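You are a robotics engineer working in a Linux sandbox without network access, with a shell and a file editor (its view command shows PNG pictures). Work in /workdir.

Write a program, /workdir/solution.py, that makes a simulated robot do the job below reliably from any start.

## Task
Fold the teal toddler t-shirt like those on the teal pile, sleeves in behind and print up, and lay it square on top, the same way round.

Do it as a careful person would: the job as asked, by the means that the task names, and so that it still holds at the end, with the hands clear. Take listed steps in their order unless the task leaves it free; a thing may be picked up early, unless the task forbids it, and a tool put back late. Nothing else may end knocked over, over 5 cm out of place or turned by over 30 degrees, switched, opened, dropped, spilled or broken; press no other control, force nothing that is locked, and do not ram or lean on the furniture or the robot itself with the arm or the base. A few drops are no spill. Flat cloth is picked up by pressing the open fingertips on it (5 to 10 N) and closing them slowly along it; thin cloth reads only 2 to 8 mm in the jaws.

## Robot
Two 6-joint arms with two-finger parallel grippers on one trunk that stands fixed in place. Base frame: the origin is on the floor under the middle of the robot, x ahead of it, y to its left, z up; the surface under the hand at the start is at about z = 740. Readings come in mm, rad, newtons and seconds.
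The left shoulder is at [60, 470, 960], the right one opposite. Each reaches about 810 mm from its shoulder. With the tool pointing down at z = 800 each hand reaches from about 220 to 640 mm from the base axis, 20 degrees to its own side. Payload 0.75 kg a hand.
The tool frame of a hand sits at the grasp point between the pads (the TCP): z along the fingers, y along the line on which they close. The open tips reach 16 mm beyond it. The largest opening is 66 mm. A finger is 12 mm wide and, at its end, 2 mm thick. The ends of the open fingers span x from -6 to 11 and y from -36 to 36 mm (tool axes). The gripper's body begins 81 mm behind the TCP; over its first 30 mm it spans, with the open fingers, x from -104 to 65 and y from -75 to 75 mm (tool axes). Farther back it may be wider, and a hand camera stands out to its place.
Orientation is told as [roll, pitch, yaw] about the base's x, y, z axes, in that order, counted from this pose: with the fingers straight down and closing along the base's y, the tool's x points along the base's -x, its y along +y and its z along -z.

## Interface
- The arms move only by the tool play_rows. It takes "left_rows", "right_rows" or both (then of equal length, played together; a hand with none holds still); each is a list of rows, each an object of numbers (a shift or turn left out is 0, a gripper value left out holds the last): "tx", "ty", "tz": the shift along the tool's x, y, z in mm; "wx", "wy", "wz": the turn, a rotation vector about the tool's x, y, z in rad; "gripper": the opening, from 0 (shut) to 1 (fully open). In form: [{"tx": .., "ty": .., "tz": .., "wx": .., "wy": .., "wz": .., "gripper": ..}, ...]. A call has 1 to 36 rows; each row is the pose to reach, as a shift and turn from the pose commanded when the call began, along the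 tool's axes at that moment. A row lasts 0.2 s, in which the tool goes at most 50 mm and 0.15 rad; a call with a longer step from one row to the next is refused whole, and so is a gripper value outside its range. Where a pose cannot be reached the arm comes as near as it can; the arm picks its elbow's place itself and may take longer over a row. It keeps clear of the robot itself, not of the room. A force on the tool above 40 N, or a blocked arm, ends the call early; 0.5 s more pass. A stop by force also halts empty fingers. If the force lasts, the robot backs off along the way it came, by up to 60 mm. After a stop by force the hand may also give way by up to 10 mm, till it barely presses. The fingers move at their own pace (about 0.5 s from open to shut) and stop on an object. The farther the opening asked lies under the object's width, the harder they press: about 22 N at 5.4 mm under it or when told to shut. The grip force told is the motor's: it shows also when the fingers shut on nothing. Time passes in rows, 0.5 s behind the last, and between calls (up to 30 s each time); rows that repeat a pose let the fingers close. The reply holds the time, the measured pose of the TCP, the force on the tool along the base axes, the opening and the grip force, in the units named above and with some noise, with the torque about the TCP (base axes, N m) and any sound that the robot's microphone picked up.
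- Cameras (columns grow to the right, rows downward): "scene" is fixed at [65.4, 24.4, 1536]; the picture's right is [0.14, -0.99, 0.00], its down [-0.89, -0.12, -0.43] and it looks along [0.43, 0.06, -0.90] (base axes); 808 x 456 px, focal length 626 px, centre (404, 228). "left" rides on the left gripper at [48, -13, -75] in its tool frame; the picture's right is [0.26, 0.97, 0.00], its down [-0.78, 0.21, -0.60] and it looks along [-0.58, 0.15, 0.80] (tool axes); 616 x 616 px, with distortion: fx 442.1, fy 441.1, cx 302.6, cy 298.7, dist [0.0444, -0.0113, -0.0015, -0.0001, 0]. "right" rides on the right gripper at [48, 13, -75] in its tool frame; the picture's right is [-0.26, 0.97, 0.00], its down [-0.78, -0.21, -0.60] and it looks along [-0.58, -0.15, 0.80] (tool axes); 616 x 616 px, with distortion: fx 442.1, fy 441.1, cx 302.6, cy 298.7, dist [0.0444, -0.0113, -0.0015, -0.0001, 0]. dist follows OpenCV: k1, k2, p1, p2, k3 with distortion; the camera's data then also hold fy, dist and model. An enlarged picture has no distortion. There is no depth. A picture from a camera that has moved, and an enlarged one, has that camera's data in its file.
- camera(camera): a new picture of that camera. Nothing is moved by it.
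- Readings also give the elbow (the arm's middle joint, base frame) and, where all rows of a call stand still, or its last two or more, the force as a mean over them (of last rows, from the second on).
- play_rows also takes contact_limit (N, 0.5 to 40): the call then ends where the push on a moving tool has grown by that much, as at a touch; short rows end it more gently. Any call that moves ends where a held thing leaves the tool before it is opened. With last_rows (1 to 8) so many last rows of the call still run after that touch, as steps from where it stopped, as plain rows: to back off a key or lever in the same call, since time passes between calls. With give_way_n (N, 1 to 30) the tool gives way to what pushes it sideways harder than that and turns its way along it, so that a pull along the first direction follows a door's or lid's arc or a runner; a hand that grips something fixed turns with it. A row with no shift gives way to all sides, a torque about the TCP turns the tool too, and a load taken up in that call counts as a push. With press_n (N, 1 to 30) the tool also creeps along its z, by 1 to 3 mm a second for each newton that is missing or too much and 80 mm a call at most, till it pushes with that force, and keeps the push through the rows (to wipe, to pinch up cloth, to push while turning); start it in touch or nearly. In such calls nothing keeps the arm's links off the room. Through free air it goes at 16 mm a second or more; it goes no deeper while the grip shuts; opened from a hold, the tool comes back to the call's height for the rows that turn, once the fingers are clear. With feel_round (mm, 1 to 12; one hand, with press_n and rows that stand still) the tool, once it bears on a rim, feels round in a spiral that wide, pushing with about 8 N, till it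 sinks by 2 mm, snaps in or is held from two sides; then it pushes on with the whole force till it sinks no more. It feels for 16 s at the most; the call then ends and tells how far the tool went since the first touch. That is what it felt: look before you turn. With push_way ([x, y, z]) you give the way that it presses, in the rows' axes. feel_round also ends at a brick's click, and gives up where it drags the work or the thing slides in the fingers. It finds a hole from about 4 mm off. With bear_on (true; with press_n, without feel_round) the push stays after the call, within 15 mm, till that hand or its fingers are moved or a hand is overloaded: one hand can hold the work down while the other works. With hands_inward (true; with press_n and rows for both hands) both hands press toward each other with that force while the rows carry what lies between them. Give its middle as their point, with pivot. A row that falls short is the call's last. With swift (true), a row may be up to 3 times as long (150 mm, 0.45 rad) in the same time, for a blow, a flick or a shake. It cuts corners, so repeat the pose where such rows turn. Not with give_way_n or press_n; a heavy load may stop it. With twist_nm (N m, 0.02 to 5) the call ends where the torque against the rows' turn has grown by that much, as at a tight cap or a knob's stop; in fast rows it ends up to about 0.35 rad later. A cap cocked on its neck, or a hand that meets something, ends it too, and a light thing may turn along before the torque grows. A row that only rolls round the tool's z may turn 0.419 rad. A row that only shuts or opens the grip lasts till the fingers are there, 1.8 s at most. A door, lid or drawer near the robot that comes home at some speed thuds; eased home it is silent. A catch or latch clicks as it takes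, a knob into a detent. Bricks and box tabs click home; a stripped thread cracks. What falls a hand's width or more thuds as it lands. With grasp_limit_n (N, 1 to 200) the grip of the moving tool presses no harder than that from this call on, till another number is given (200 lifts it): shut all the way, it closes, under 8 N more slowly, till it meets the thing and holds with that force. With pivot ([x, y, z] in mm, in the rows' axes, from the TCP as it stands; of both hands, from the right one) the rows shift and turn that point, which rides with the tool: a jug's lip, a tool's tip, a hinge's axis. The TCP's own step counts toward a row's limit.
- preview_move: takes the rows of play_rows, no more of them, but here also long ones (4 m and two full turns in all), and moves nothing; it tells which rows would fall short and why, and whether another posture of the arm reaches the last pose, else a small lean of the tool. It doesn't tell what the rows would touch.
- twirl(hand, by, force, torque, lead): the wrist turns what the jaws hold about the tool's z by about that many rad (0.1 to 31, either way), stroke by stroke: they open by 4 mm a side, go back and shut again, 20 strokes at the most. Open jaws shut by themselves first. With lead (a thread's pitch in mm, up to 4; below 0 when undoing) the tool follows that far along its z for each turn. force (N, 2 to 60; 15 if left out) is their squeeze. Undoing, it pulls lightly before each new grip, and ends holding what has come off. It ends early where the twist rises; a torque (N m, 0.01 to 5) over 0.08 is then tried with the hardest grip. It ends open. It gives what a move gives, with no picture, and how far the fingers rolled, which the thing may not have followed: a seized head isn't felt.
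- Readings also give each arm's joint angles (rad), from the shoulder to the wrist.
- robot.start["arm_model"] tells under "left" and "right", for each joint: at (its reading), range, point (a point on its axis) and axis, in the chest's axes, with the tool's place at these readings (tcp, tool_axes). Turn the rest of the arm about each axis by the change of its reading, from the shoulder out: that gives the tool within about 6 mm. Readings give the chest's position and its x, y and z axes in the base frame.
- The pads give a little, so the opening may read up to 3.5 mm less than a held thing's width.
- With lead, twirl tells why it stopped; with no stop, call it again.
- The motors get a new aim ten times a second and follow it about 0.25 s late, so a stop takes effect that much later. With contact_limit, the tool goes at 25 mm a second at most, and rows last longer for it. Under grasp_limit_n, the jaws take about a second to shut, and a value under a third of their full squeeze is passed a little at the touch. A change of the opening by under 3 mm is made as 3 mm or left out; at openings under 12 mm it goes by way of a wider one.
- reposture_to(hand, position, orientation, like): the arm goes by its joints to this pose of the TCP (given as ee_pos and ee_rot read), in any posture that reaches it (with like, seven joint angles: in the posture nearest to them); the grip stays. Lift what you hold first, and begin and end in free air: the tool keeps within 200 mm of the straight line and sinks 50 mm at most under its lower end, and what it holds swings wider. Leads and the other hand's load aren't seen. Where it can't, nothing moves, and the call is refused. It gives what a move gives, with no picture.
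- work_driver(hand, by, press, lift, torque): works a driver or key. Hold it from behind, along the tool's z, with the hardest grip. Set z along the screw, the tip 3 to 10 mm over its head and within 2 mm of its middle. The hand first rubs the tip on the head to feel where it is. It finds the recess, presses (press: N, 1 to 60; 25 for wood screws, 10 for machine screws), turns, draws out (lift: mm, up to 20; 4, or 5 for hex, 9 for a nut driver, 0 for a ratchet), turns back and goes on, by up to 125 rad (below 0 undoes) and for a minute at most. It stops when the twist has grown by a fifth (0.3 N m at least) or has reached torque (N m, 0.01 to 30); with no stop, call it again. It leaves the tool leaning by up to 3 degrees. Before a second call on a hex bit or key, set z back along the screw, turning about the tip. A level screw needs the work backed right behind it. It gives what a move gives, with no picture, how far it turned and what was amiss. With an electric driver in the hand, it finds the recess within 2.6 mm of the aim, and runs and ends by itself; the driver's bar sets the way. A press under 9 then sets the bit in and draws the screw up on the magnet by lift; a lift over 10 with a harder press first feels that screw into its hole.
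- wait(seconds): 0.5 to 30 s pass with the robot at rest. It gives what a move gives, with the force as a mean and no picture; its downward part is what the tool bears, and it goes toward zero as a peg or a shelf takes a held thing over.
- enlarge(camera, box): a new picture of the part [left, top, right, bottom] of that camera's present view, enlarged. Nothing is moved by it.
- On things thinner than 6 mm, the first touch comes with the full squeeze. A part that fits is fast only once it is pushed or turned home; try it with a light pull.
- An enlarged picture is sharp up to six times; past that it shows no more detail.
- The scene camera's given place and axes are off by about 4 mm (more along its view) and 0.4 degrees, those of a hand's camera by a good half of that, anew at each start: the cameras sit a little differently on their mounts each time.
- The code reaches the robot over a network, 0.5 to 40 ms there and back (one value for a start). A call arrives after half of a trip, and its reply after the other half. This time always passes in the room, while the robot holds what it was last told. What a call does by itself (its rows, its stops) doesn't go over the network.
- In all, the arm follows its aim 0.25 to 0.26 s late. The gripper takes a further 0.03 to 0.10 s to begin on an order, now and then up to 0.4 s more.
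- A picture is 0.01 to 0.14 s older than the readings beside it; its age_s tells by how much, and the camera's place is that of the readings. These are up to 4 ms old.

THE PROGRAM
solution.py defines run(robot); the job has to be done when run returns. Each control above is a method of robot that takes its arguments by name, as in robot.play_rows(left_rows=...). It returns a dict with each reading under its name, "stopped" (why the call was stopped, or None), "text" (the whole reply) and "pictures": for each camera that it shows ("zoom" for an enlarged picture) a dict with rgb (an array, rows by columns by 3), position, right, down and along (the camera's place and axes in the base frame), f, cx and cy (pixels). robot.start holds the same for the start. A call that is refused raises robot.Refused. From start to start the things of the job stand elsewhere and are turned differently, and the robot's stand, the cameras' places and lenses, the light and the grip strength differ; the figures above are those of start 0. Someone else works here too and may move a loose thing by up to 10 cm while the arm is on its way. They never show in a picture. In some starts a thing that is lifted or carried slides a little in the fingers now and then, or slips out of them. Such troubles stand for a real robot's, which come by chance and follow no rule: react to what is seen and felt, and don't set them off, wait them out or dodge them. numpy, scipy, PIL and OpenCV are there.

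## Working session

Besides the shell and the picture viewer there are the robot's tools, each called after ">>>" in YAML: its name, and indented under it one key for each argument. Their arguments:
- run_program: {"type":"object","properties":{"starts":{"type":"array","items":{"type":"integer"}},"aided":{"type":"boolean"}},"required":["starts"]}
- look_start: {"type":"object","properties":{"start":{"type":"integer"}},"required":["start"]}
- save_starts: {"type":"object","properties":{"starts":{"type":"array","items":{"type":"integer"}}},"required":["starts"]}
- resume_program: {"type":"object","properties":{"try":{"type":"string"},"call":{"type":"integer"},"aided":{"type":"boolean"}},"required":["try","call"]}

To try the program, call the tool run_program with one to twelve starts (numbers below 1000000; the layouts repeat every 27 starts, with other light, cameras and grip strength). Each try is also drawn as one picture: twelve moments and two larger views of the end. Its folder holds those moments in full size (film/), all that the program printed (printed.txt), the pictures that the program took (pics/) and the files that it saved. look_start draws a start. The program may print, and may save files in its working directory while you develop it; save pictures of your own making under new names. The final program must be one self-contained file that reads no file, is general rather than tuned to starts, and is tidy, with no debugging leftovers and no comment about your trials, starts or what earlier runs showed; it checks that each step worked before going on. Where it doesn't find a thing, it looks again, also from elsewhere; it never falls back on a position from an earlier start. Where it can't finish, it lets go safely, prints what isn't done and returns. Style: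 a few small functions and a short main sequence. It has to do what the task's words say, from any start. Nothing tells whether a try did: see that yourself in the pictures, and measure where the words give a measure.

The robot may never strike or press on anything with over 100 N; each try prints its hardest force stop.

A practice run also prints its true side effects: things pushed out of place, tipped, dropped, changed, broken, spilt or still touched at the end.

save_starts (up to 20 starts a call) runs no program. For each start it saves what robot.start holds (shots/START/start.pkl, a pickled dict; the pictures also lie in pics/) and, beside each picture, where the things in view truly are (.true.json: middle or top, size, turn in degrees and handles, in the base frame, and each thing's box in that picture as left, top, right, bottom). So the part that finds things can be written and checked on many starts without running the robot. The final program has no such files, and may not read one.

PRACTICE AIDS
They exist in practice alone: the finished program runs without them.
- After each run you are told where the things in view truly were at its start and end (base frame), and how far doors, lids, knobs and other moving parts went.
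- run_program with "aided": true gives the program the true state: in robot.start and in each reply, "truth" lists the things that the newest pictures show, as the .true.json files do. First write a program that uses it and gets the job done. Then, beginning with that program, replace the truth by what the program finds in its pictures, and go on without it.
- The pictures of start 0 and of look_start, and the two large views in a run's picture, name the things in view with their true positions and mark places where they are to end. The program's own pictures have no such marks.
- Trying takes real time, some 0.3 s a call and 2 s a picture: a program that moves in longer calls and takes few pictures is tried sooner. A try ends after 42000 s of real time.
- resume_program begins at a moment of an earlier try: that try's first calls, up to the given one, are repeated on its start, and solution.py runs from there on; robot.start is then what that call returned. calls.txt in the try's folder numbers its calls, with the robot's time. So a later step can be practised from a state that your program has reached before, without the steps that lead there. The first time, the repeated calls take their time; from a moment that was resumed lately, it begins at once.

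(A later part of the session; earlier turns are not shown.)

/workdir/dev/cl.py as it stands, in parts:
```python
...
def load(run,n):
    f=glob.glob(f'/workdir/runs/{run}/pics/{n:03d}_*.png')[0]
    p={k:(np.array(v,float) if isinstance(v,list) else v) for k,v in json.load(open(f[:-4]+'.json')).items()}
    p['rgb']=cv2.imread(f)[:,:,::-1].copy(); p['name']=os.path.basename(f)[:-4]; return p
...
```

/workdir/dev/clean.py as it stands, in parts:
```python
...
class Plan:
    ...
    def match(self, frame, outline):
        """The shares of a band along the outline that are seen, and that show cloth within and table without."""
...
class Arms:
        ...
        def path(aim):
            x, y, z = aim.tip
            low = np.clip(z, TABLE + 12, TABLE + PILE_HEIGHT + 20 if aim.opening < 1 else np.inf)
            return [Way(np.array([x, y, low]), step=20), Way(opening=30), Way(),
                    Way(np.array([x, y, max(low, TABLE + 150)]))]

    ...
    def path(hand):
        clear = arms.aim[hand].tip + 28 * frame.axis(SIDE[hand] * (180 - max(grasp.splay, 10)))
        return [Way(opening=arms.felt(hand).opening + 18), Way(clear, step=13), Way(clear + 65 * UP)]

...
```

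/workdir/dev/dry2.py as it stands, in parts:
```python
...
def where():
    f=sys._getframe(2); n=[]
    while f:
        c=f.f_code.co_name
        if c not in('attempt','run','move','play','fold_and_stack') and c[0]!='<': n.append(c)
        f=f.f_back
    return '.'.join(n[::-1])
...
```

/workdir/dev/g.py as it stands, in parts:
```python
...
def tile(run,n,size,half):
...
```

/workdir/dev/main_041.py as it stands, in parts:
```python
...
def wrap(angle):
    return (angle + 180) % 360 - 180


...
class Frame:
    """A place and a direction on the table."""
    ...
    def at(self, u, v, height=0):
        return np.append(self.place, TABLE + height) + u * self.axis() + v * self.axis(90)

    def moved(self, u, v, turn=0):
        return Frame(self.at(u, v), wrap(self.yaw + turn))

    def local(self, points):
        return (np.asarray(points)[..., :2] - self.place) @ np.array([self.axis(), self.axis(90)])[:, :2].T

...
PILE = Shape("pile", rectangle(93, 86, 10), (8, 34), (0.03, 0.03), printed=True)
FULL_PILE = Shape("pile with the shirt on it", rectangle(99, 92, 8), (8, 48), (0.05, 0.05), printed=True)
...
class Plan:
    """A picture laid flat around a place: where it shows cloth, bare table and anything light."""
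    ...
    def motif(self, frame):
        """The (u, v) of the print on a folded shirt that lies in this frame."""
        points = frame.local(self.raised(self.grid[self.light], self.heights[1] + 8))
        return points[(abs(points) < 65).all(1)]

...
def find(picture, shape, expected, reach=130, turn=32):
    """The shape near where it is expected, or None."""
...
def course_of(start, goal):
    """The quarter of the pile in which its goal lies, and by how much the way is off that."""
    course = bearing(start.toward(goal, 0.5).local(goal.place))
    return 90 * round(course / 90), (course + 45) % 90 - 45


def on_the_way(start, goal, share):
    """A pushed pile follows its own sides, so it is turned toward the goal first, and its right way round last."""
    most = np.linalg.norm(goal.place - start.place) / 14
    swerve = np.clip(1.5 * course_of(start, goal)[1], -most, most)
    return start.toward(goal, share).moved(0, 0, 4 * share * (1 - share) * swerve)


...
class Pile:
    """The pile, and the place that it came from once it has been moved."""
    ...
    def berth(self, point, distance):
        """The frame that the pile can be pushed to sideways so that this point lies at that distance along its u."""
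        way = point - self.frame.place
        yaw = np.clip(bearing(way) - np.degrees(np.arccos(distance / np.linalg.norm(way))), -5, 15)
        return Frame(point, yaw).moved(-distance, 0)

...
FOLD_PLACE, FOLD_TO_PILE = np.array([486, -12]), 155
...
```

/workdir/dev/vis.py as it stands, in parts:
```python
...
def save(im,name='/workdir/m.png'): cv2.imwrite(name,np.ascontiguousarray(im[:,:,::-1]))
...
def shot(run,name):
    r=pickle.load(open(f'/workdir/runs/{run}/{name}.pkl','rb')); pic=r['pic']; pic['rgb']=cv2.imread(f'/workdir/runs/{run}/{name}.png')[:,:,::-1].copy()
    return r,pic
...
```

```bash
cd /workdir; cat > dev/pd.py <<'E'
"""collect logged pushes: plan, felt tips, true pile before/after"""
import glob,re,pickle,os,numpy as np
out=[]
for d in sorted(glob.glob('/workdir/runs/03[789]_*')+glob.glob('/workdir/runs/040_*')):
    if not os.path.exists(d+'/log.txt'): continue
    tr={}
    for f in glob.glob(d+'/[0-9]*.pkl'):
        r=pickle.load(open(f,'rb')); ps=sorted([x for x in r.get('truth',[]) if 'folded' in x['name']],key=lambda x:x['centre'][2])
        if ps: tr[int(os.path.basename(f)[:3])]=[(p['centre'][0],p['centre'][1],p['yaw']+90,p['centre'][2]) for p in ps]
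    cur=None; P=[]
    for l in open(d+'/log.txt'):
        m=re.match(r'\s+push (\w+) \[\s*(\S+)\s+(\S+?)\s*\] (\S+) -> \[\s*(\S+)\s+(\S+?)\s*\] (\S+)',l)
        if m: cur=dict(run=os.path.basename(d),hand=m[1],start=[float(m[i]) for i in(2,3,4)],goal=[float(m[i]) for i in(5,6,7)],tips=[],ns=[]); P.append(cur); continue
        m=re.match(r'#(\d+) t=\S+ (\S*push_pile\S*) [LR] \[(.*?)\] e=\[(.*?)\] F=\[(.*?)\]',l)
        if m and cur:
            cur['ns'].append(int(m[1])); cur['where']=m[2].split('.')[0]
            if m[2].endswith('skim'): cur['tips'].append(np.array(m[3].split(),float)+np.array(m[4].split(),float))
    for i,c in enumerate(P):
        if not c['tips']: continue
        b=[n for n in tr if n<c['ns'][0] and (i==0 or not P[i-1]['ns'] or n>P[i-1]['ns'][-1])]; a=[n for n in tr if n>c['ns'][-1] and (i==len(P)-1 or not P[i+1]['ns'] or n<P[i+1]['ns'][0])]
        if a and b: c['before']=tr[max(b)]; c['after']=tr[min(a)]; out.append(c)
pickle.dump(out,open('/workdir/dev/pushes.pkl','wb'))
for c in out:
    b,a=c['before'][0],c['after'][0]; s,g=c['start'],c['goal']
    print(c['run'][1:3],c['run'][-3:],c['where'][:6],c['hand'][0],len(c['tips']),'est-true',np.round(np.subtract(s,b[:3])).astype(int),' true',np.array(b[:3],int),'->',np.array(g,int),' miss',np.round(np.subtract(a[:3],g)).astype(int))
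E
python3 dev/pd.py
```

```text
40 329 fetch r 18 est-true [-5  4  2]  true [ 459 -420    6] -> [336 -52  15]  miss [-2  2  3]
40 329 put_ba l 9 est-true [-15  -7   1]  true [334 -50  18] -> [ 363 -175   25]  miss [ 7 11 -7]
40 329 put_ba r 14 est-true [-18  -1  -3]  true [ 370 -164   18] -> [ 454 -416    8]  miss [26 17  1]
40 333 centre r 5 est-true [ -3 -21   8]  true [ 466 -366   17] -> [ 473 -410   25]  miss [  4   6 -10]
40 333 fetch r 19 est-true [ -4 -24   7]  true [ 477 -404   15] -> [336 -52  15]  miss [32  9 -4]
40 333 put_ba l 10 est-true [-11   9  -2]  true [359 -40  12] -> [ 395 -175   17]  miss [16 13 -3]
40 333 put_ba r 12 est-true [ -8 -17   6]  true [ 411 -162   14] -> [ 463 -387   25]  miss [  5  10 -10]
40 334 fetch r 16 est-true [-14  -1   1]  true [ 443 -372   14] -> [336 -52  15]  miss [11 10  3]
40 334 put_ba l 9 est-true [-11  -3   5]  true [347 -42  18] -> [ 373 -175   15]  miss [19 10  2]
40 334 put_ba r 12 est-true [-20 -10   3]  true [ 392 -165   17] -> [ 429 -373   15]  miss [25 22  0]
40 352 fetch r 19 est-true [-6 -6 -1]  true [ 325 -404   -6] -> [331  -7  -2]  miss [4 1 5]
40 352 put_ba l 11 est-true [ 5 -6  0]  true [328   4   6] -> [ 327 -175   -2]  miss [-9  5 -3]
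40 352 put_ba r 13 est-true [-6 -6  0]  true [ 318 -170   -5] -> [ 331 -410   -7]  miss [18  0  0]
40 353 fetch r 16 est-true [ -6 -20   5]  true [ 429 -354    8] -> [336 -52  15]  miss [15  7 -1]
40 353 put_ba l 9 est-true [-4  1 -2]  true [351 -45  14] -> [ 378 -175   13]  miss [ 1  6 -1]
40 353 put_ba r 11 est-true [  2 -16   0]  true [ 379 -169   12] -> [ 423 -374   13]  miss [-8  5 -6]
40 354 fetch r 23 est-true [  2 -26   5]  true [ 339 -513   27] -> [331 -15   1]  miss [ 8 -5 -2]
40 354 put_ba l 10 est-true [ 4 -2 -1]  true [339 -20  -1] -> [ 342 -175  -11]  miss [ 0 -3  1]
40 354 put_ba r 17 est-true [  7 -12  -1]  true [ 342 -178  -10] -> [ 353 -539   32]  miss [ 0 -4 -8]
40 355 fetch r 19 est-true [-7  0 -2]  true [ 363 -425   -5] -> [331 -21   3]  miss [4 2 6]
40 355 put_ba l 10 est-true [  5 -13   0]  true [328 -10  13] -> [ 341 -175    6]  miss [ 3 -2 -4]
40 355 put_ba r 14 est-true [-13   3  -3]  true [ 344 -177    2] -> [ 356 -425   -7]  miss [25 -2  2]
40 357 fetch r 18 est-true [ 0 -8 -2]  true [ 440 -399   26] -> [336 -52  15]  miss [4 1 5]
40 357 put_ba l 9 est-true [-5 -1  0]  true [332 -46  22] -> [ 367 -175   15]  miss [13  1  4]
40 357 put_ba r 13 est-true [-2 -8 -4]  true [ 380 -174   19] -> [ 440 -407   24]  miss [ 9 12  2]
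40 359 fetch r 17 est-true [ -7 -14   0]  true [ 374 -353    1] -> [332 -28   6]  miss [-4 -5  5]
40 359 put_ba l 10 est-true [ 6  4 -1]  true [320 -26  14] -> [ 344 -175    7]  miss [0 0 2]
40 359 put_ba r 11 est-true [ -5 -17  -4]  true [ 344 -175    9] -> [ 367 -367    1]  miss [21  2  1]
40 362 fetch r 17 est-true [-7 -2 -2]  true [ 451 -383   -9] -> [336 -52  15]  miss [10  5  7]
40 362 put_ba l 9 est-true [-10  -5  -1]  true [337 -40  26] -> [ 371 -175   28]  miss [17  6 -3]
40 362 put_ba r 12 est-true [-13  -7  -2]  true [ 388 -169   25] -> [ 444 -385  -11]  miss [38 -1  8]
40 363 fetch r 20 est-true [-10   1   2]  true [ 399 -470   -5] -> [332 -32   7]  miss [9 6 4]
40 363 put_ba l 10 est-true [-1  9  1]  true [341 -26  11] -> [ 357 -175    9]  miss [-5  1 -4]
40 363 put_ba r 15 est-true [-13   1   0]  true [ 352 -174    5] -> [ 389 -469   -3]  miss [21  3 -1]
40 364 fetch r 19 est-true [ -4 -18   5]  true [ 336 -405   13] -> [331 -12   0]  miss [25 -5 -1]
40 364 put_ba l 10 est-true [ 0 -5  1]  true [353  -7   0] -> [ 344 -175  -10]  miss [ 4  6 -1]
40 364 put_ba r 13 est-true [ -1 -12   4]  true [ 348 -169  -11] -> [ 344 -423   18]  miss [-13   5  -7]
```

```bash
cd /workdir; cat > dev/ps.py <<'E'
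"""quasi-static two-finger push, vectorised over trials. hand path: (T,N,3) tip x,y, facing (rad)"""
import numpy as np
def sim(pile,path,c,mu,half=(99.5,90),gap=34,trace=False):
    q=np.array(pile,float).copy(); N=len(q); tr=[]; c2=np.broadcast_to(np.asarray(c,float)**2,(N,)); mu=np.broadcast_to(mu,(N,)); half=np.array(half)
    prev=None
    for h in path:
        lat=np.stack([-np.sin(h[:,2]),np.cos(h[:,2])],1); F=[h[:,:2]+s*gap*lat for s in(1,-1)]
        if prev is None: prev=F
        U=np.stack([np.cos(q[:,2]),np.sin(q[:,2])],1); V=np.stack([-U[:,1],U[:,0]],1); J=[]
        for f,p in zip(F,prev):
            r=p-q[:,:2]; l=np.stack([(r*U).sum(1),(r*V).sum(1)],1); d=abs(l)-half; k=d.argmax(1); i=np.arange(N)
            n=-np.where(k[:,None]==0,U,V)*np.sign(l[i,k])[:,None]; t=np.stack([-n[:,1],n[:,0]],1)
            cr=lambda a:r[:,0]*a[:,1]-r[:,1]*a[:,0]
            J.append((np.c_[n,cr(n)],np.c_[t,cr(t)],((f-p)*n).sum(1)-d.max(1),((f-p)*t).sum(1)))
        W=np.c_[np.ones((N,2)),1/c2]; dq=np.zeros((N,3)); lam=np.zeros((2,2,N))
        for it in range(12):
            for j,(jn,jt,bn,bt) in enumerate(J):
                new=np.maximum(0,lam[j,0]+(bn-(jn*dq).sum(1))/(jn*jn*W).sum(1)); dq+=(new-lam[j,0])[:,None]*jn*W; lam[j,0]=new
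                new=np.clip(lam[j,1]+(bt-(jt*dq).sum(1))/(jt*jt*W).sum(1),-mu*lam[j,0],mu*lam[j,0]); dq+=(new-lam[j,1])[:,None]*jt*W; lam[j,1]=new
        q+=dq; prev=F
        if trace: tr.append(q.copy())
    return np.array(tr) if trace else q
def dense(way,step=2):
    way=np.array(way,float); out=[way[0]]
    for a,b in zip(way,way[1:]):
        n=int(max(np.linalg.norm(b[:2]-a[:2])/step,abs(b[2]-a[2])*60/step))+1; out+=[a+(b-a)*(k+1)/n for k in range(n)]
    return np.array(out)
def errs(path,dx,dy,dyaw): return path[:,None,:]+np.stack(np.broadcast_arrays(dx,dy,np.radians(dyaw)),-1)[None]
E
cat > dev/ps1.py <<'E'
import sys; sys.path.insert(0,'/workdir/dev')
from ps import *
exec(open('/workdir/dev/main_041.py').read())
def old(start,goal):
    side=course_of(start,goal)[0]; w=[]
    for share,gap in [(0,54)]+[(s,0) for s in np.linspace(0,1,15)]:
        f=on_the_way(start,goal,share).moved(0,0,side); w.append([max(f.at(-90-gap,0)[0],288),f.at(-90-gap,0)[1],np.radians(f.yaw)])
    w=np.array(w); w[:,2]=np.unwrap(w[:,2]); return dense(w)
C={14:((396,-317,-26),(396,-324,-23)),18:((388,-395,-23),(389,-398,-20.6)),19:((441,-446,-17),(431,-444,-17)),24:((369,-407,-24),(363,-399,-24.4)),362:((451,-383,-9),(444,-385,-11)),21:((338,-341,-16),(340,-334,-11)),15:((344,-394,-14),(329,-386,-13))}
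rng=np.random.default_rng(0); N=100
for k,(t,e) in C.items():
    p=Pile(); p.frame=Frame(e,e[2]); g=p.berth(FOLD_PLACE,FOLD_TO_PILE); path=old(p.frame,g); print(k,g.place.round(),round(g.yaw))
    for c in(52,72,90,115):
        s=''
        for mu in(0.4,0.7,1.2):
            P=errs(path,rng.normal(0,7,N),rng.normal(0,5,N),rng.normal(0,3,N)); q=sim(np.tile([t[0],t[1],np.radians(t[2])],(N,1)),P,c,mu)
            ok=abs(q[:,2]-(P[-1,:,2]-np.pi/2))<0.1; s+=f'   mu {mu}: stable {ok.mean():.2f} med {np.median(q[:,:2],0).round()} {np.degrees(np.median(q[:,2])):4.0f}'
        print('  c',c,s)
E
python3 dev/ps1.py
```

```text
14 [335. -45.] 12
  c 52    mu 0.4: stable 0.79 med [331. -46.]   10   mu 0.7: stable 0.74 med [329. -46.]   11   mu 1.2: stable 0.77 med [329. -46.]   11
  c 72    mu 0.4: stable 0.32 med [350. -39.]   -1   mu 0.7: stable 0.40 med [346. -38.]    0   mu 1.2: stable 0.45 med [339. -39.]    4
  c 90    mu 0.4: stable 0.13 med [370. -38.]   -8   mu 0.7: stable 0.13 med [367. -32.]  -13   mu 1.2: stable 0.08 med [368. -32.]  -14
  c 115    mu 0.4: stable 0.00 med [393. -37.]  -17   mu 0.7: stable 0.00 med [379. -30.]  -19   mu 1.2: stable 0.00 med [379. -30.]  -20
18 [333. -36.] 9
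  c 52    mu 0.4: stable 0.93 med [327. -37.]    9   mu 0.7: stable 0.92 med [327. -37.]    9   mu 1.2: stable 0.95 med [328. -36.]    8
  c 72    mu 0.4: stable 0.89 med [327. -37.]    9   mu 0.7: stable 0.91 med [327. -37.]    9   mu 1.2: stable 0.87 med [327. -37.]    9
  c 90    mu 0.4: stable 0.72 med [329. -35.]    8   mu 0.7: stable 0.68 med [329. -34.]    8   mu 1.2: stable 0.64 med [330. -35.]    7
  c 115    mu 0.4: stable 0.26 med [353. -31.]   -5   mu 0.7: stable 0.33 med [343. -29.]   -3   mu 1.2: stable 0.32 med [347. -29.]   -4
19 [335. -48.] 14
  c 52    mu 0.4: stable 0.48 med [364. -52.]    1   mu 0.7: stable 0.38 med [395. -55.]  -17   mu 1.2: stable 0.41 med [406. -51.]  -25
  c 72    mu 0.4: stable 0.26 med [414. -50.]  -22   mu 0.7: stable 0.34 med [407. -52.]  -26   mu 1.2: stable 0.25 med [411. -48.]  -29
  c 90    mu 0.4: stable 0.12 med [420. -49.]  -23   mu 0.7: stable 0.15 med [422. -49.]  -32   mu 1.2: stable 0.04 med [431. -49.]  -41
  c 115    mu 0.4: stable 0.00 med [440. -55.]  -28   mu 0.7: stable 0.02 med [425. -48.]  -32   mu 1.2: stable 0.01 med [420. -41.]  -35
24 [332. -25.] 5
  c 52    mu 0.4: stable 0.56 med [345. -27.]    1   mu 0.7: stable 0.60 med [345. -27.]    2   mu 1.2: stable 0.54 med [348. -28.]    2
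  c 72    mu 0.4: stable 0.46 med [353. -27.]   -3   mu 0.7: stable 0.42 med [361. -27.]   -8   mu 1.2: stable 0.37 med [382. -25.]  -20
  c 90    mu 0.4: stable 0.17 med [395. -28.]  -25   mu 0.7: stable 0.22 med [388. -27.]  -24   mu 1.2: stable 0.18 med [386. -27.]  -23
  c 115    mu 0.4: stable 0.02 med [414. -32.]  -29   mu 0.7: stable 0.03 med [401. -24.]  -31   mu 1.2: stable 0.04 med [393. -24.]  -27
362 [336. -52.] 15
  c 52    mu 0.4: stable 0.72 med [348. -51.]   14   mu 0.7: stable 0.78 med [348. -50.]   14   mu 1.2: stable 0.79 med [346. -50.]   14
  c 72    mu 0.4: stable 0.50 med [355. -49.]    9   mu 0.7: stable 0.54 med [351. -48.]   11   mu 1.2: stable 0.58 med [350. -48.]   12
  c 90    mu 0.4: stable 0.34 med [373. -45.]   -1   mu 0.7: stable 0.38 med [372. -47.]   -3   mu 1.2: stable 0.29 med [371. -45.]   -2
  c 115    mu 0.4: stable 0.11 med [398. -45.]  -10   mu 0.7: stable 0.07 med [390. -41.]  -14   mu 1.2: stable 0.08 med [381. -41.]   -8
21 [331. -16.] 2
  c 52    mu 0.4: stable 1.00 med [324. -16.]    1   mu 0.7: stable 0.99 med [322. -16.]    2   mu 1.2: stable 1.00 med [323. -16.]    2
  c 72    mu 0.4: stable 1.00 med [323. -18.]    1   mu 0.7: stable 0.99 med [322. -16.]    2   mu 1.2: stable 1.00 med [323. -17.]    1
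  c 90    mu 0.4: stable 1.00 med [321. -17.]    2   mu 0.7: stable 1.00 med [322. -17.]    2   mu 1.2: stable 1.00 med [323. -17.]    1
  c 115    mu 0.4: stable 0.98 med [323. -16.]    1   mu 0.7: stable 0.99 med [323. -17.]    1   mu 1.2: stable 1.00 med [323. -17.]    1
15 [331. -11.] 0
  c 52    mu 0.4: stable 0.87 med [347. -12.]   -1   mu 0.7: stable 0.87 med [346. -13.]   -0   mu 1.2: stable 0.83 med [347. -12.]   -1
  c 72    mu 0.4: stable 0.84 med [347. -12.]   -1   mu 0.7: stable 0.81 med [347. -12.]   -1   mu 1.2: stable 0.85 med [347. -12.]   -1
  c 90    mu 0.4: stable 0.80 med [347. -12.]   -1   mu 0.7: stable 0.78 med [348. -12.]   -2   mu 1.2: stable 0.69 med [348. -11.]   -1
  c 115    mu 0.4: stable 0.67 med [350. -12.]   -3   mu 0.7: stable 0.67 med [350. -11.]   -3   mu 1.2: stable 0.66 med [350. -12.]   -4
```

```bash
cd /workdir; cat > dev/ps2.py <<'E'
import sys; sys.path.insert(0,'/workdir/dev')
from ps import *
exec(open('/workdir/dev/main_041.py').read())
GYR=64; WB,WC,WP,WY=8,12,2.5,2.5
def old(start,goal):
    side=course_of(start,goal)[0]; w=[]; depth,run,lx=(90,54,288) if side%180 else (99,26,0)
    for share,gap in [(0,run)]+[(s,0) for s in np.linspace(0,1,15)]:
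        f=on_the_way(start,goal,share).moved(0,0,side); w.append([max(f.at(-depth-gap,0)[0],lx),f.at(-depth-gap,0)[1],np.radians(f.yaw)])
    w=np.array(w); w[:,2]=np.unwrap(w[:,2]); return dense(w),side
def route(start,goal,depth,least_x):
    distance=np.linalg.norm(goal.place-start.place); count=int(distance/28)+1
    def frames(plan):
        result=[start]
        for turn,slip in plan[1:].reshape(-1,2):
            result.append(result[-1].moved(0,0,turn/2).moved(plan[0],slip,turn/2))
        return result
    def cost(plan):
        turn,slip=plan[1:].reshape(-1,2).T; twist=GYR**2*np.radians(turn); way=frames(plan); end=way[-1]
        return np.r_[(depth*slip+twist)/plan[0]/WB,twist/plan[0]/WB/WC*6,[max(least_x-f.at(-depth,0)[0],0)/4 for f in way],goal.local(end.place)/WP,wrap(end.yaw-goal.yaw)/WY]
    return frames(least_squares(cost,np.r_[distance/count,np.zeros(2*count)]).x)
def new(start,goal):
    side=course_of(start,goal)[0]; depth,run,lx=(90,54,288) if side%180 else (99,26,0)
    fr=route(start.moved(0,0,side),goal.moved(0,0,side),depth,lx)
    w=np.array([[max(f.at(-depth-g,0)[0],lx),f.at(-depth-g,0)[1],np.radians(f.yaw)] for f,g in [(fr[0],run)]+[(f,0) for f in fr]]); w[:,2]=np.unwrap(w[:,2]); new.end=fr[-1].moved(0,0,-side); new.fr=fr; return dense(w),side
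rng=np.random.default_rng(0); N=200
def test(f,start,goal):
    path,side=f(start,goal); rng=np.random.default_rng(0)
    P=errs(path,rng.normal(-2,10,N),rng.normal(-3,10,N),rng.normal(0,4,N)); q=sim(np.tile([*start.place,np.radians(start.yaw)],(N,1)),P,rng.uniform(50,85,N),rng.uniform(.4,1.2,N))
    d=np.degrees(q[:,2]-(P[-1,:,2]-np.radians(side))); ok=abs(wrap(d))<6
    return ok.mean(),np.percentile(np.linalg.norm(q[:,:2]-goal.place,axis=1),95)
if __name__=='__main__':
  for a in sys.argv[1:]: exec(a)
  for e in [(396,-324,-23),(389,-398,-21),(431,-444,-17),(363,-399,-24),(444,-385,-11),(522,-497,34),(520,-500,-24),(470,-330,-24),(339,-520,29),(320,-409,-4),(330,-350,33),(330,-350,-24),(480,-430,20)]:
    p=Pile(); p.frame=h=Frame(e,e[2]); g=p.berth(FOLD_PLACE,FOLD_TO_PILE)
    o=test(old,h,g); n=test(new,h,g); s=f'{e} -> {g.place.round()} {g.yaw:3.0f}  old {o[0]:.2f} {o[1]:3.0f} new {n[0]:.2f} {n[1]:3.0f} miss {g.local(new.end.place).round()} {new.end.yaw-g.yaw:3.0f} yaws {min(f.yaw for f in new.fr)-90:.0f}..{max(f.yaw for f in new.fr)-90:.0f}'
    o=test(old,g,h); n=test(new,g,h); print(s,f' | back old {o[0]:.2f} {o[1]:3.0f} new {n[0]:.2f} {n[1]:3.0f} miss {h.local(new.end.place).round()} {new.end.yaw-h.yaw:3.0f}')
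E
time python3 dev/ps2.py
```

```text
(396, -324, -23) -> [335. -45.]  12  old 0.43 108 new 0.99  29 miss [1. 0.]   1 yaws -23..30  | back old 0.99  25 new 1.00  23 miss [-0. -0.]   1
(389, -398, -21) -> [333. -36.]   9  old 0.69 106 new 1.00  25 miss [0. 0.]   1 yaws -21..23  | back old 0.95  29 new 1.00  22 miss [-0. -0.]   1
(431, -444, -17) -> [335. -48.]  14  old 0.63 147 new 1.00  26 miss [0. 0.]   1 yaws -17..28  | back old 0.95  31 new 1.00  22 miss [-0. -0.]   1
(363, -399, -24) -> [332. -25.]   5  old 0.74 102 new 1.00  25 miss [0. 0.]   1 yaws -24..18  | back old 0.96  29 new 1.00  22 miss [-0. -0.]   1
(444, -385, -11) -> [336. -52.]  15  old 0.74  91 new 1.00  26 miss [0. 0.]   1 yaws -11..31  | back old 0.96  28 new 1.00  22 miss [-0. -0.]   1
(522, -497, 34) -> [336. -52.]  15  old 0.98  25 new 0.99  25 miss [-0.  0.]   0 yaws 15..34  | back old 1.00  23 new 1.00  23 miss [-0. -0.]  -0
(520, -500, -24) -> [336. -52.]  15  old 0.07 347 new 0.98  29 miss [0. 0.]   1 yaws -24..43  | back old 0.94  36 new 1.00  23 miss [-0. -0.]   1
(470, -330, -24) -> [336. -52.]  15  old 0.00 210 new 0.98  31 miss [1. 1.]   1 yaws -24..49  | back old 0.98  35 new 1.00  25 miss [-0. -1.]   2
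(339, -520, 29) -> [331. -14.]   1  old 0.73 137 new 0.99  27 miss [-0.  0.]  -0 yaws -9..29  | back old 0.99  24 new 1.00  23 miss [ 0. -0.]  -1
(320, -409, -4) -> [331.  -8.]  -2  old 0.99  21 new 1.00  21 miss [0. 0.]   0 yaws -4..-0  | back old 1.00  21 new 1.00  21 miss [-0. -0.]   0
(330, -350, 33) -> [331. -12.]  -0  old 0.71  80 new 0.99  31 miss [-1.  0.]  -1 yaws -11..33  | back old 0.97  26 new 1.00  24 miss [ 1. -1.]  -2
(330, -350, -24) -> [331. -12.]  -0  old 0.89  44 new 1.00  24 miss [0. 0.]   1 yaws -24..11  | back old 0.98  24 new 1.00  22 miss [-0. -0.]   1
(480, -430, 20) -> [336. -52.]  15  old 1.00  22 new 1.00  22 miss [0. 0.]   0 yaws 15..22  | back old 1.00  21 new 1.00  22 miss [-0. -0.]   0
real	0m28.795s
user	0m28.554s
sys	0m0.174s
```

```bash
cd /workdir; cat > dev/r2.py <<'E'
import sys,glob,os; sys.path.insert(0,'/workdir/dev')
from vis import shot
from multiprocessing import Pool
exec(open('/workdir/dev/main_041.py').read())
def one(f):
    run,n=f.split('/')[-2],os.path.basename(f)[:-4]; r,p=shot(run,n); p={k:np.asarray(v) for k,v in p.items()}
    ps=sorted([x for x in r.get('truth',[]) if 'folded' in x['name']],key=lambda x:-x['centre'][2])
    if not ps: return
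    t=Frame(ps[0]['centre'],ps[0]['yaw']+90); full='put_back' in n or 'check_sq' in n; shape=FULL_PILE if full else PILE
    fd=find(p,shape,t)
    if not fd: return
    plan=Plan(p,t.place,200,shape.heights,2); m=plan.motif(fd.frame)
    return run[-12:],n[:40],r['cam'],full,round(p['position'][2]),len(m),*m.mean(0).round(),*((np.percentile(m,97,0)+np.percentile(m,3,0))/2).round()
if __name__=='__main__':
    fs=[f for f in glob.glob('/workdir/runs/03[5-9]*/[0-9]*.pkl')+glob.glob('/workdir/runs/040*/[0-9]*.pkl') if any(k in f for k in('spot_pile','fetch.see','check_square'))]
    with Pool(4) as P: R=[r for r in P.map(one,fs) if r]
    import pickle; pickle.dump(R,open('/workdir/dev/r2.pkl','wb'))
    for cam in('scene','right'):
      for full in(False,True):
        for hi in(False,True):
            X=[r for r in R if r[2]==cam and r[3]==full and (r[4]>1080)==hi]
            if not X: continue
            A=np.array([r[5:] for r in X]); m=-A[:,1]-abs(A[:,2]); print(cam,'full' if full else 'pile','high' if hi else 'low',len(X),'mean',A.mean(0).round(),'sd',A.std(0).round(),'margin',np.sort(m)[:8])
E
nproc; time python3 dev/r2.py
```

```text
2
scene pile high 75 mean [ 1.305e+03 -3.400e+01  2.000e+00 -3.300e+01  1.000e+00] sd [37.  1.  1.  1.  1.] margin [28. 29. 29. 29. 29. 29. 29. 29.]
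scene full high 76 mean [ 1.234e+03 -2.900e+01 -1.000e+00 -2.900e+01 -1.000e+00] sd [73.  7.  5.  6.  5.] margin [-12.   3.   7.  10.  13.  14.  14.  16.]
right pile low 168 mean [1474.  -32.   -2.  -32.   -2.] sd [94.  1.  2.  1.  2.] margin [ 9. 26. 27. 27. 27. 27. 27. 28.]
right pile high 74 mean [1349.  -34.   -2.  -33.   -3.] sd [148.   3.   2.   3.   2.] margin [26. 27. 27. 27. 27. 27. 28. 28.]
right full low 210 mean [ 1.361e+03 -2.700e+01 -1.000e+00 -2.700e+01 -0.000e+00] sd [108.   8.   6.   7.   6.] margin [-28. -27. -26. -12. -10.  -5.   1.   4.]
right full high 5 mean [937. -15.   1.  11.   5.] sd [169.  36.  10.  18.  10.] margin [-44. -37.  35.  35.  36.]
real	0m59.930s
user	1m49.180s
sys	0m6.222s
```

```bash
cd /workdir; python3 - <<'E'
import pickle,sys,glob; sys.path.insert(0,'dev')
from vis import *
R=pickle.load(open('dev/r2.pkl','rb')); ims=[]
for r in sorted(R,key=lambda r:-r[6]-abs(r[7]))[:16]:
    print(r); f=glob.glob(f'runs/{r[0]}/{r[1]}*.png')[0]; im=cv2.resize(cv2.imread(f)[::-1,::-1,::-1],(240,240),interpolation=cv2.INTER_AREA); cv2.putText(im,r[0][1:3]+' '+r[0][-3:]+' '+r[1][:14],(3,12),0,0.4,(255,255,0),1); ims.append(im)
save(np.vstack([np.hstack(ims[:8]),np.hstack(ims[8:])]))
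E
```

```text
('035_start246', '159_r_put_back.spot.spot_pile.look_down', 'right', True, 1133, 1041, np.float64(29.0), np.float64(-15.0), np.float64(32.0), np.float64(-14.0))
('035_start246', '170_r_put_back.spot.spot_pile.look_down', 'right', True, 1136, 1222, np.float64(30.0), np.float64(-7.0), np.float64(33.0), np.float64(1.0))
('035_start246', '168_r_put_back.spot.spot_pile.look_down', 'right', True, 994, 1148, np.float64(19.0), np.float64(-9.0), np.float64(-0.0), np.float64(3.0))
('035_start246', '161_r_put_back.spot.spot_pile.look_down', 'right', True, 990, 1137, np.float64(15.0), np.float64(-12.0), np.float64(-1.0), np.float64(1.0))
('035_start246', '163_r_put_back.spot.spot_pile.look_down', 'right', True, 989, 1182, np.float64(14.0), np.float64(-12.0), np.float64(-1.0), np.float64(1.0))
('035_start243', '154_s_check_square.see', 'scene', True, 1566, 1084, np.float64(-10.0), np.float64(22.0), np.float64(-9.0), np.float64(23.0))
('035_start243', '169_r_put_back.spot.spot_pile.look_down', 'right', True, 993, 1240, np.float64(-12.0), np.float64(24.0), np.float64(-11.0), np.float64(24.0))
('035_start243', '158_r_put_back.spot.spot_pile.look_down', 'right', True, 995, 1182, np.float64(-16.0), np.float64(26.0), np.float64(-15.0), np.float64(27.0))
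('035_start243', '164_r_put_back.spot.spot_pile.look_down', 'right', True, 997, 1142, np.float64(-17.0), np.float64(22.0), np.float64(-15.0), np.float64(23.0))
('035_start249', '161_r_put_back.spot.spot_pile.look_down', 'right', True, 988, 1370, np.float64(-11.0), np.float64(-10.0), np.float64(-20.0), np.float64(-11.0))
('035_start249', '141_s_check_square.see', 'scene', True, 1559, 1354, np.float64(-10.0), np.float64(-7.0), np.float64(-20.0), np.float64(-7.0))
('035_start249', '151_r_put_back.spot.spot_pile.look_down', 'right', True, 996, 1425, np.float64(-8.0), np.float64(-4.0), np.float64(-19.0), np.float64(-6.0))
('035_start249', '156_r_put_back.spot.spot_pile.look_down', 'right', True, 995, 1445, np.float64(-11.0), np.float64(-7.0), np.float64(-17.0), np.float64(-9.0))
('035_start249', '145_r_put_back.spot.spot_pile.look_down', 'right', True, 996, 1458, np.float64(-10.0), np.float64(-5.0), np.float64(-19.0), np.float64(-6.0))
('035_start253', '162_r_put_back.spot.spot_pile.look_down', 'right', True, 994, 1081, np.float64(-23.0), np.float64(-17.0), np.float64(-24.0), np.float64(-18.0))
('035_start248', '144_r_put_back.spot.spot_pile.look_down', 'right', True, 997, 1356, np.float64(-16.0), np.float64(10.0), np.float64(-17.0), np.float64(9.0))
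```

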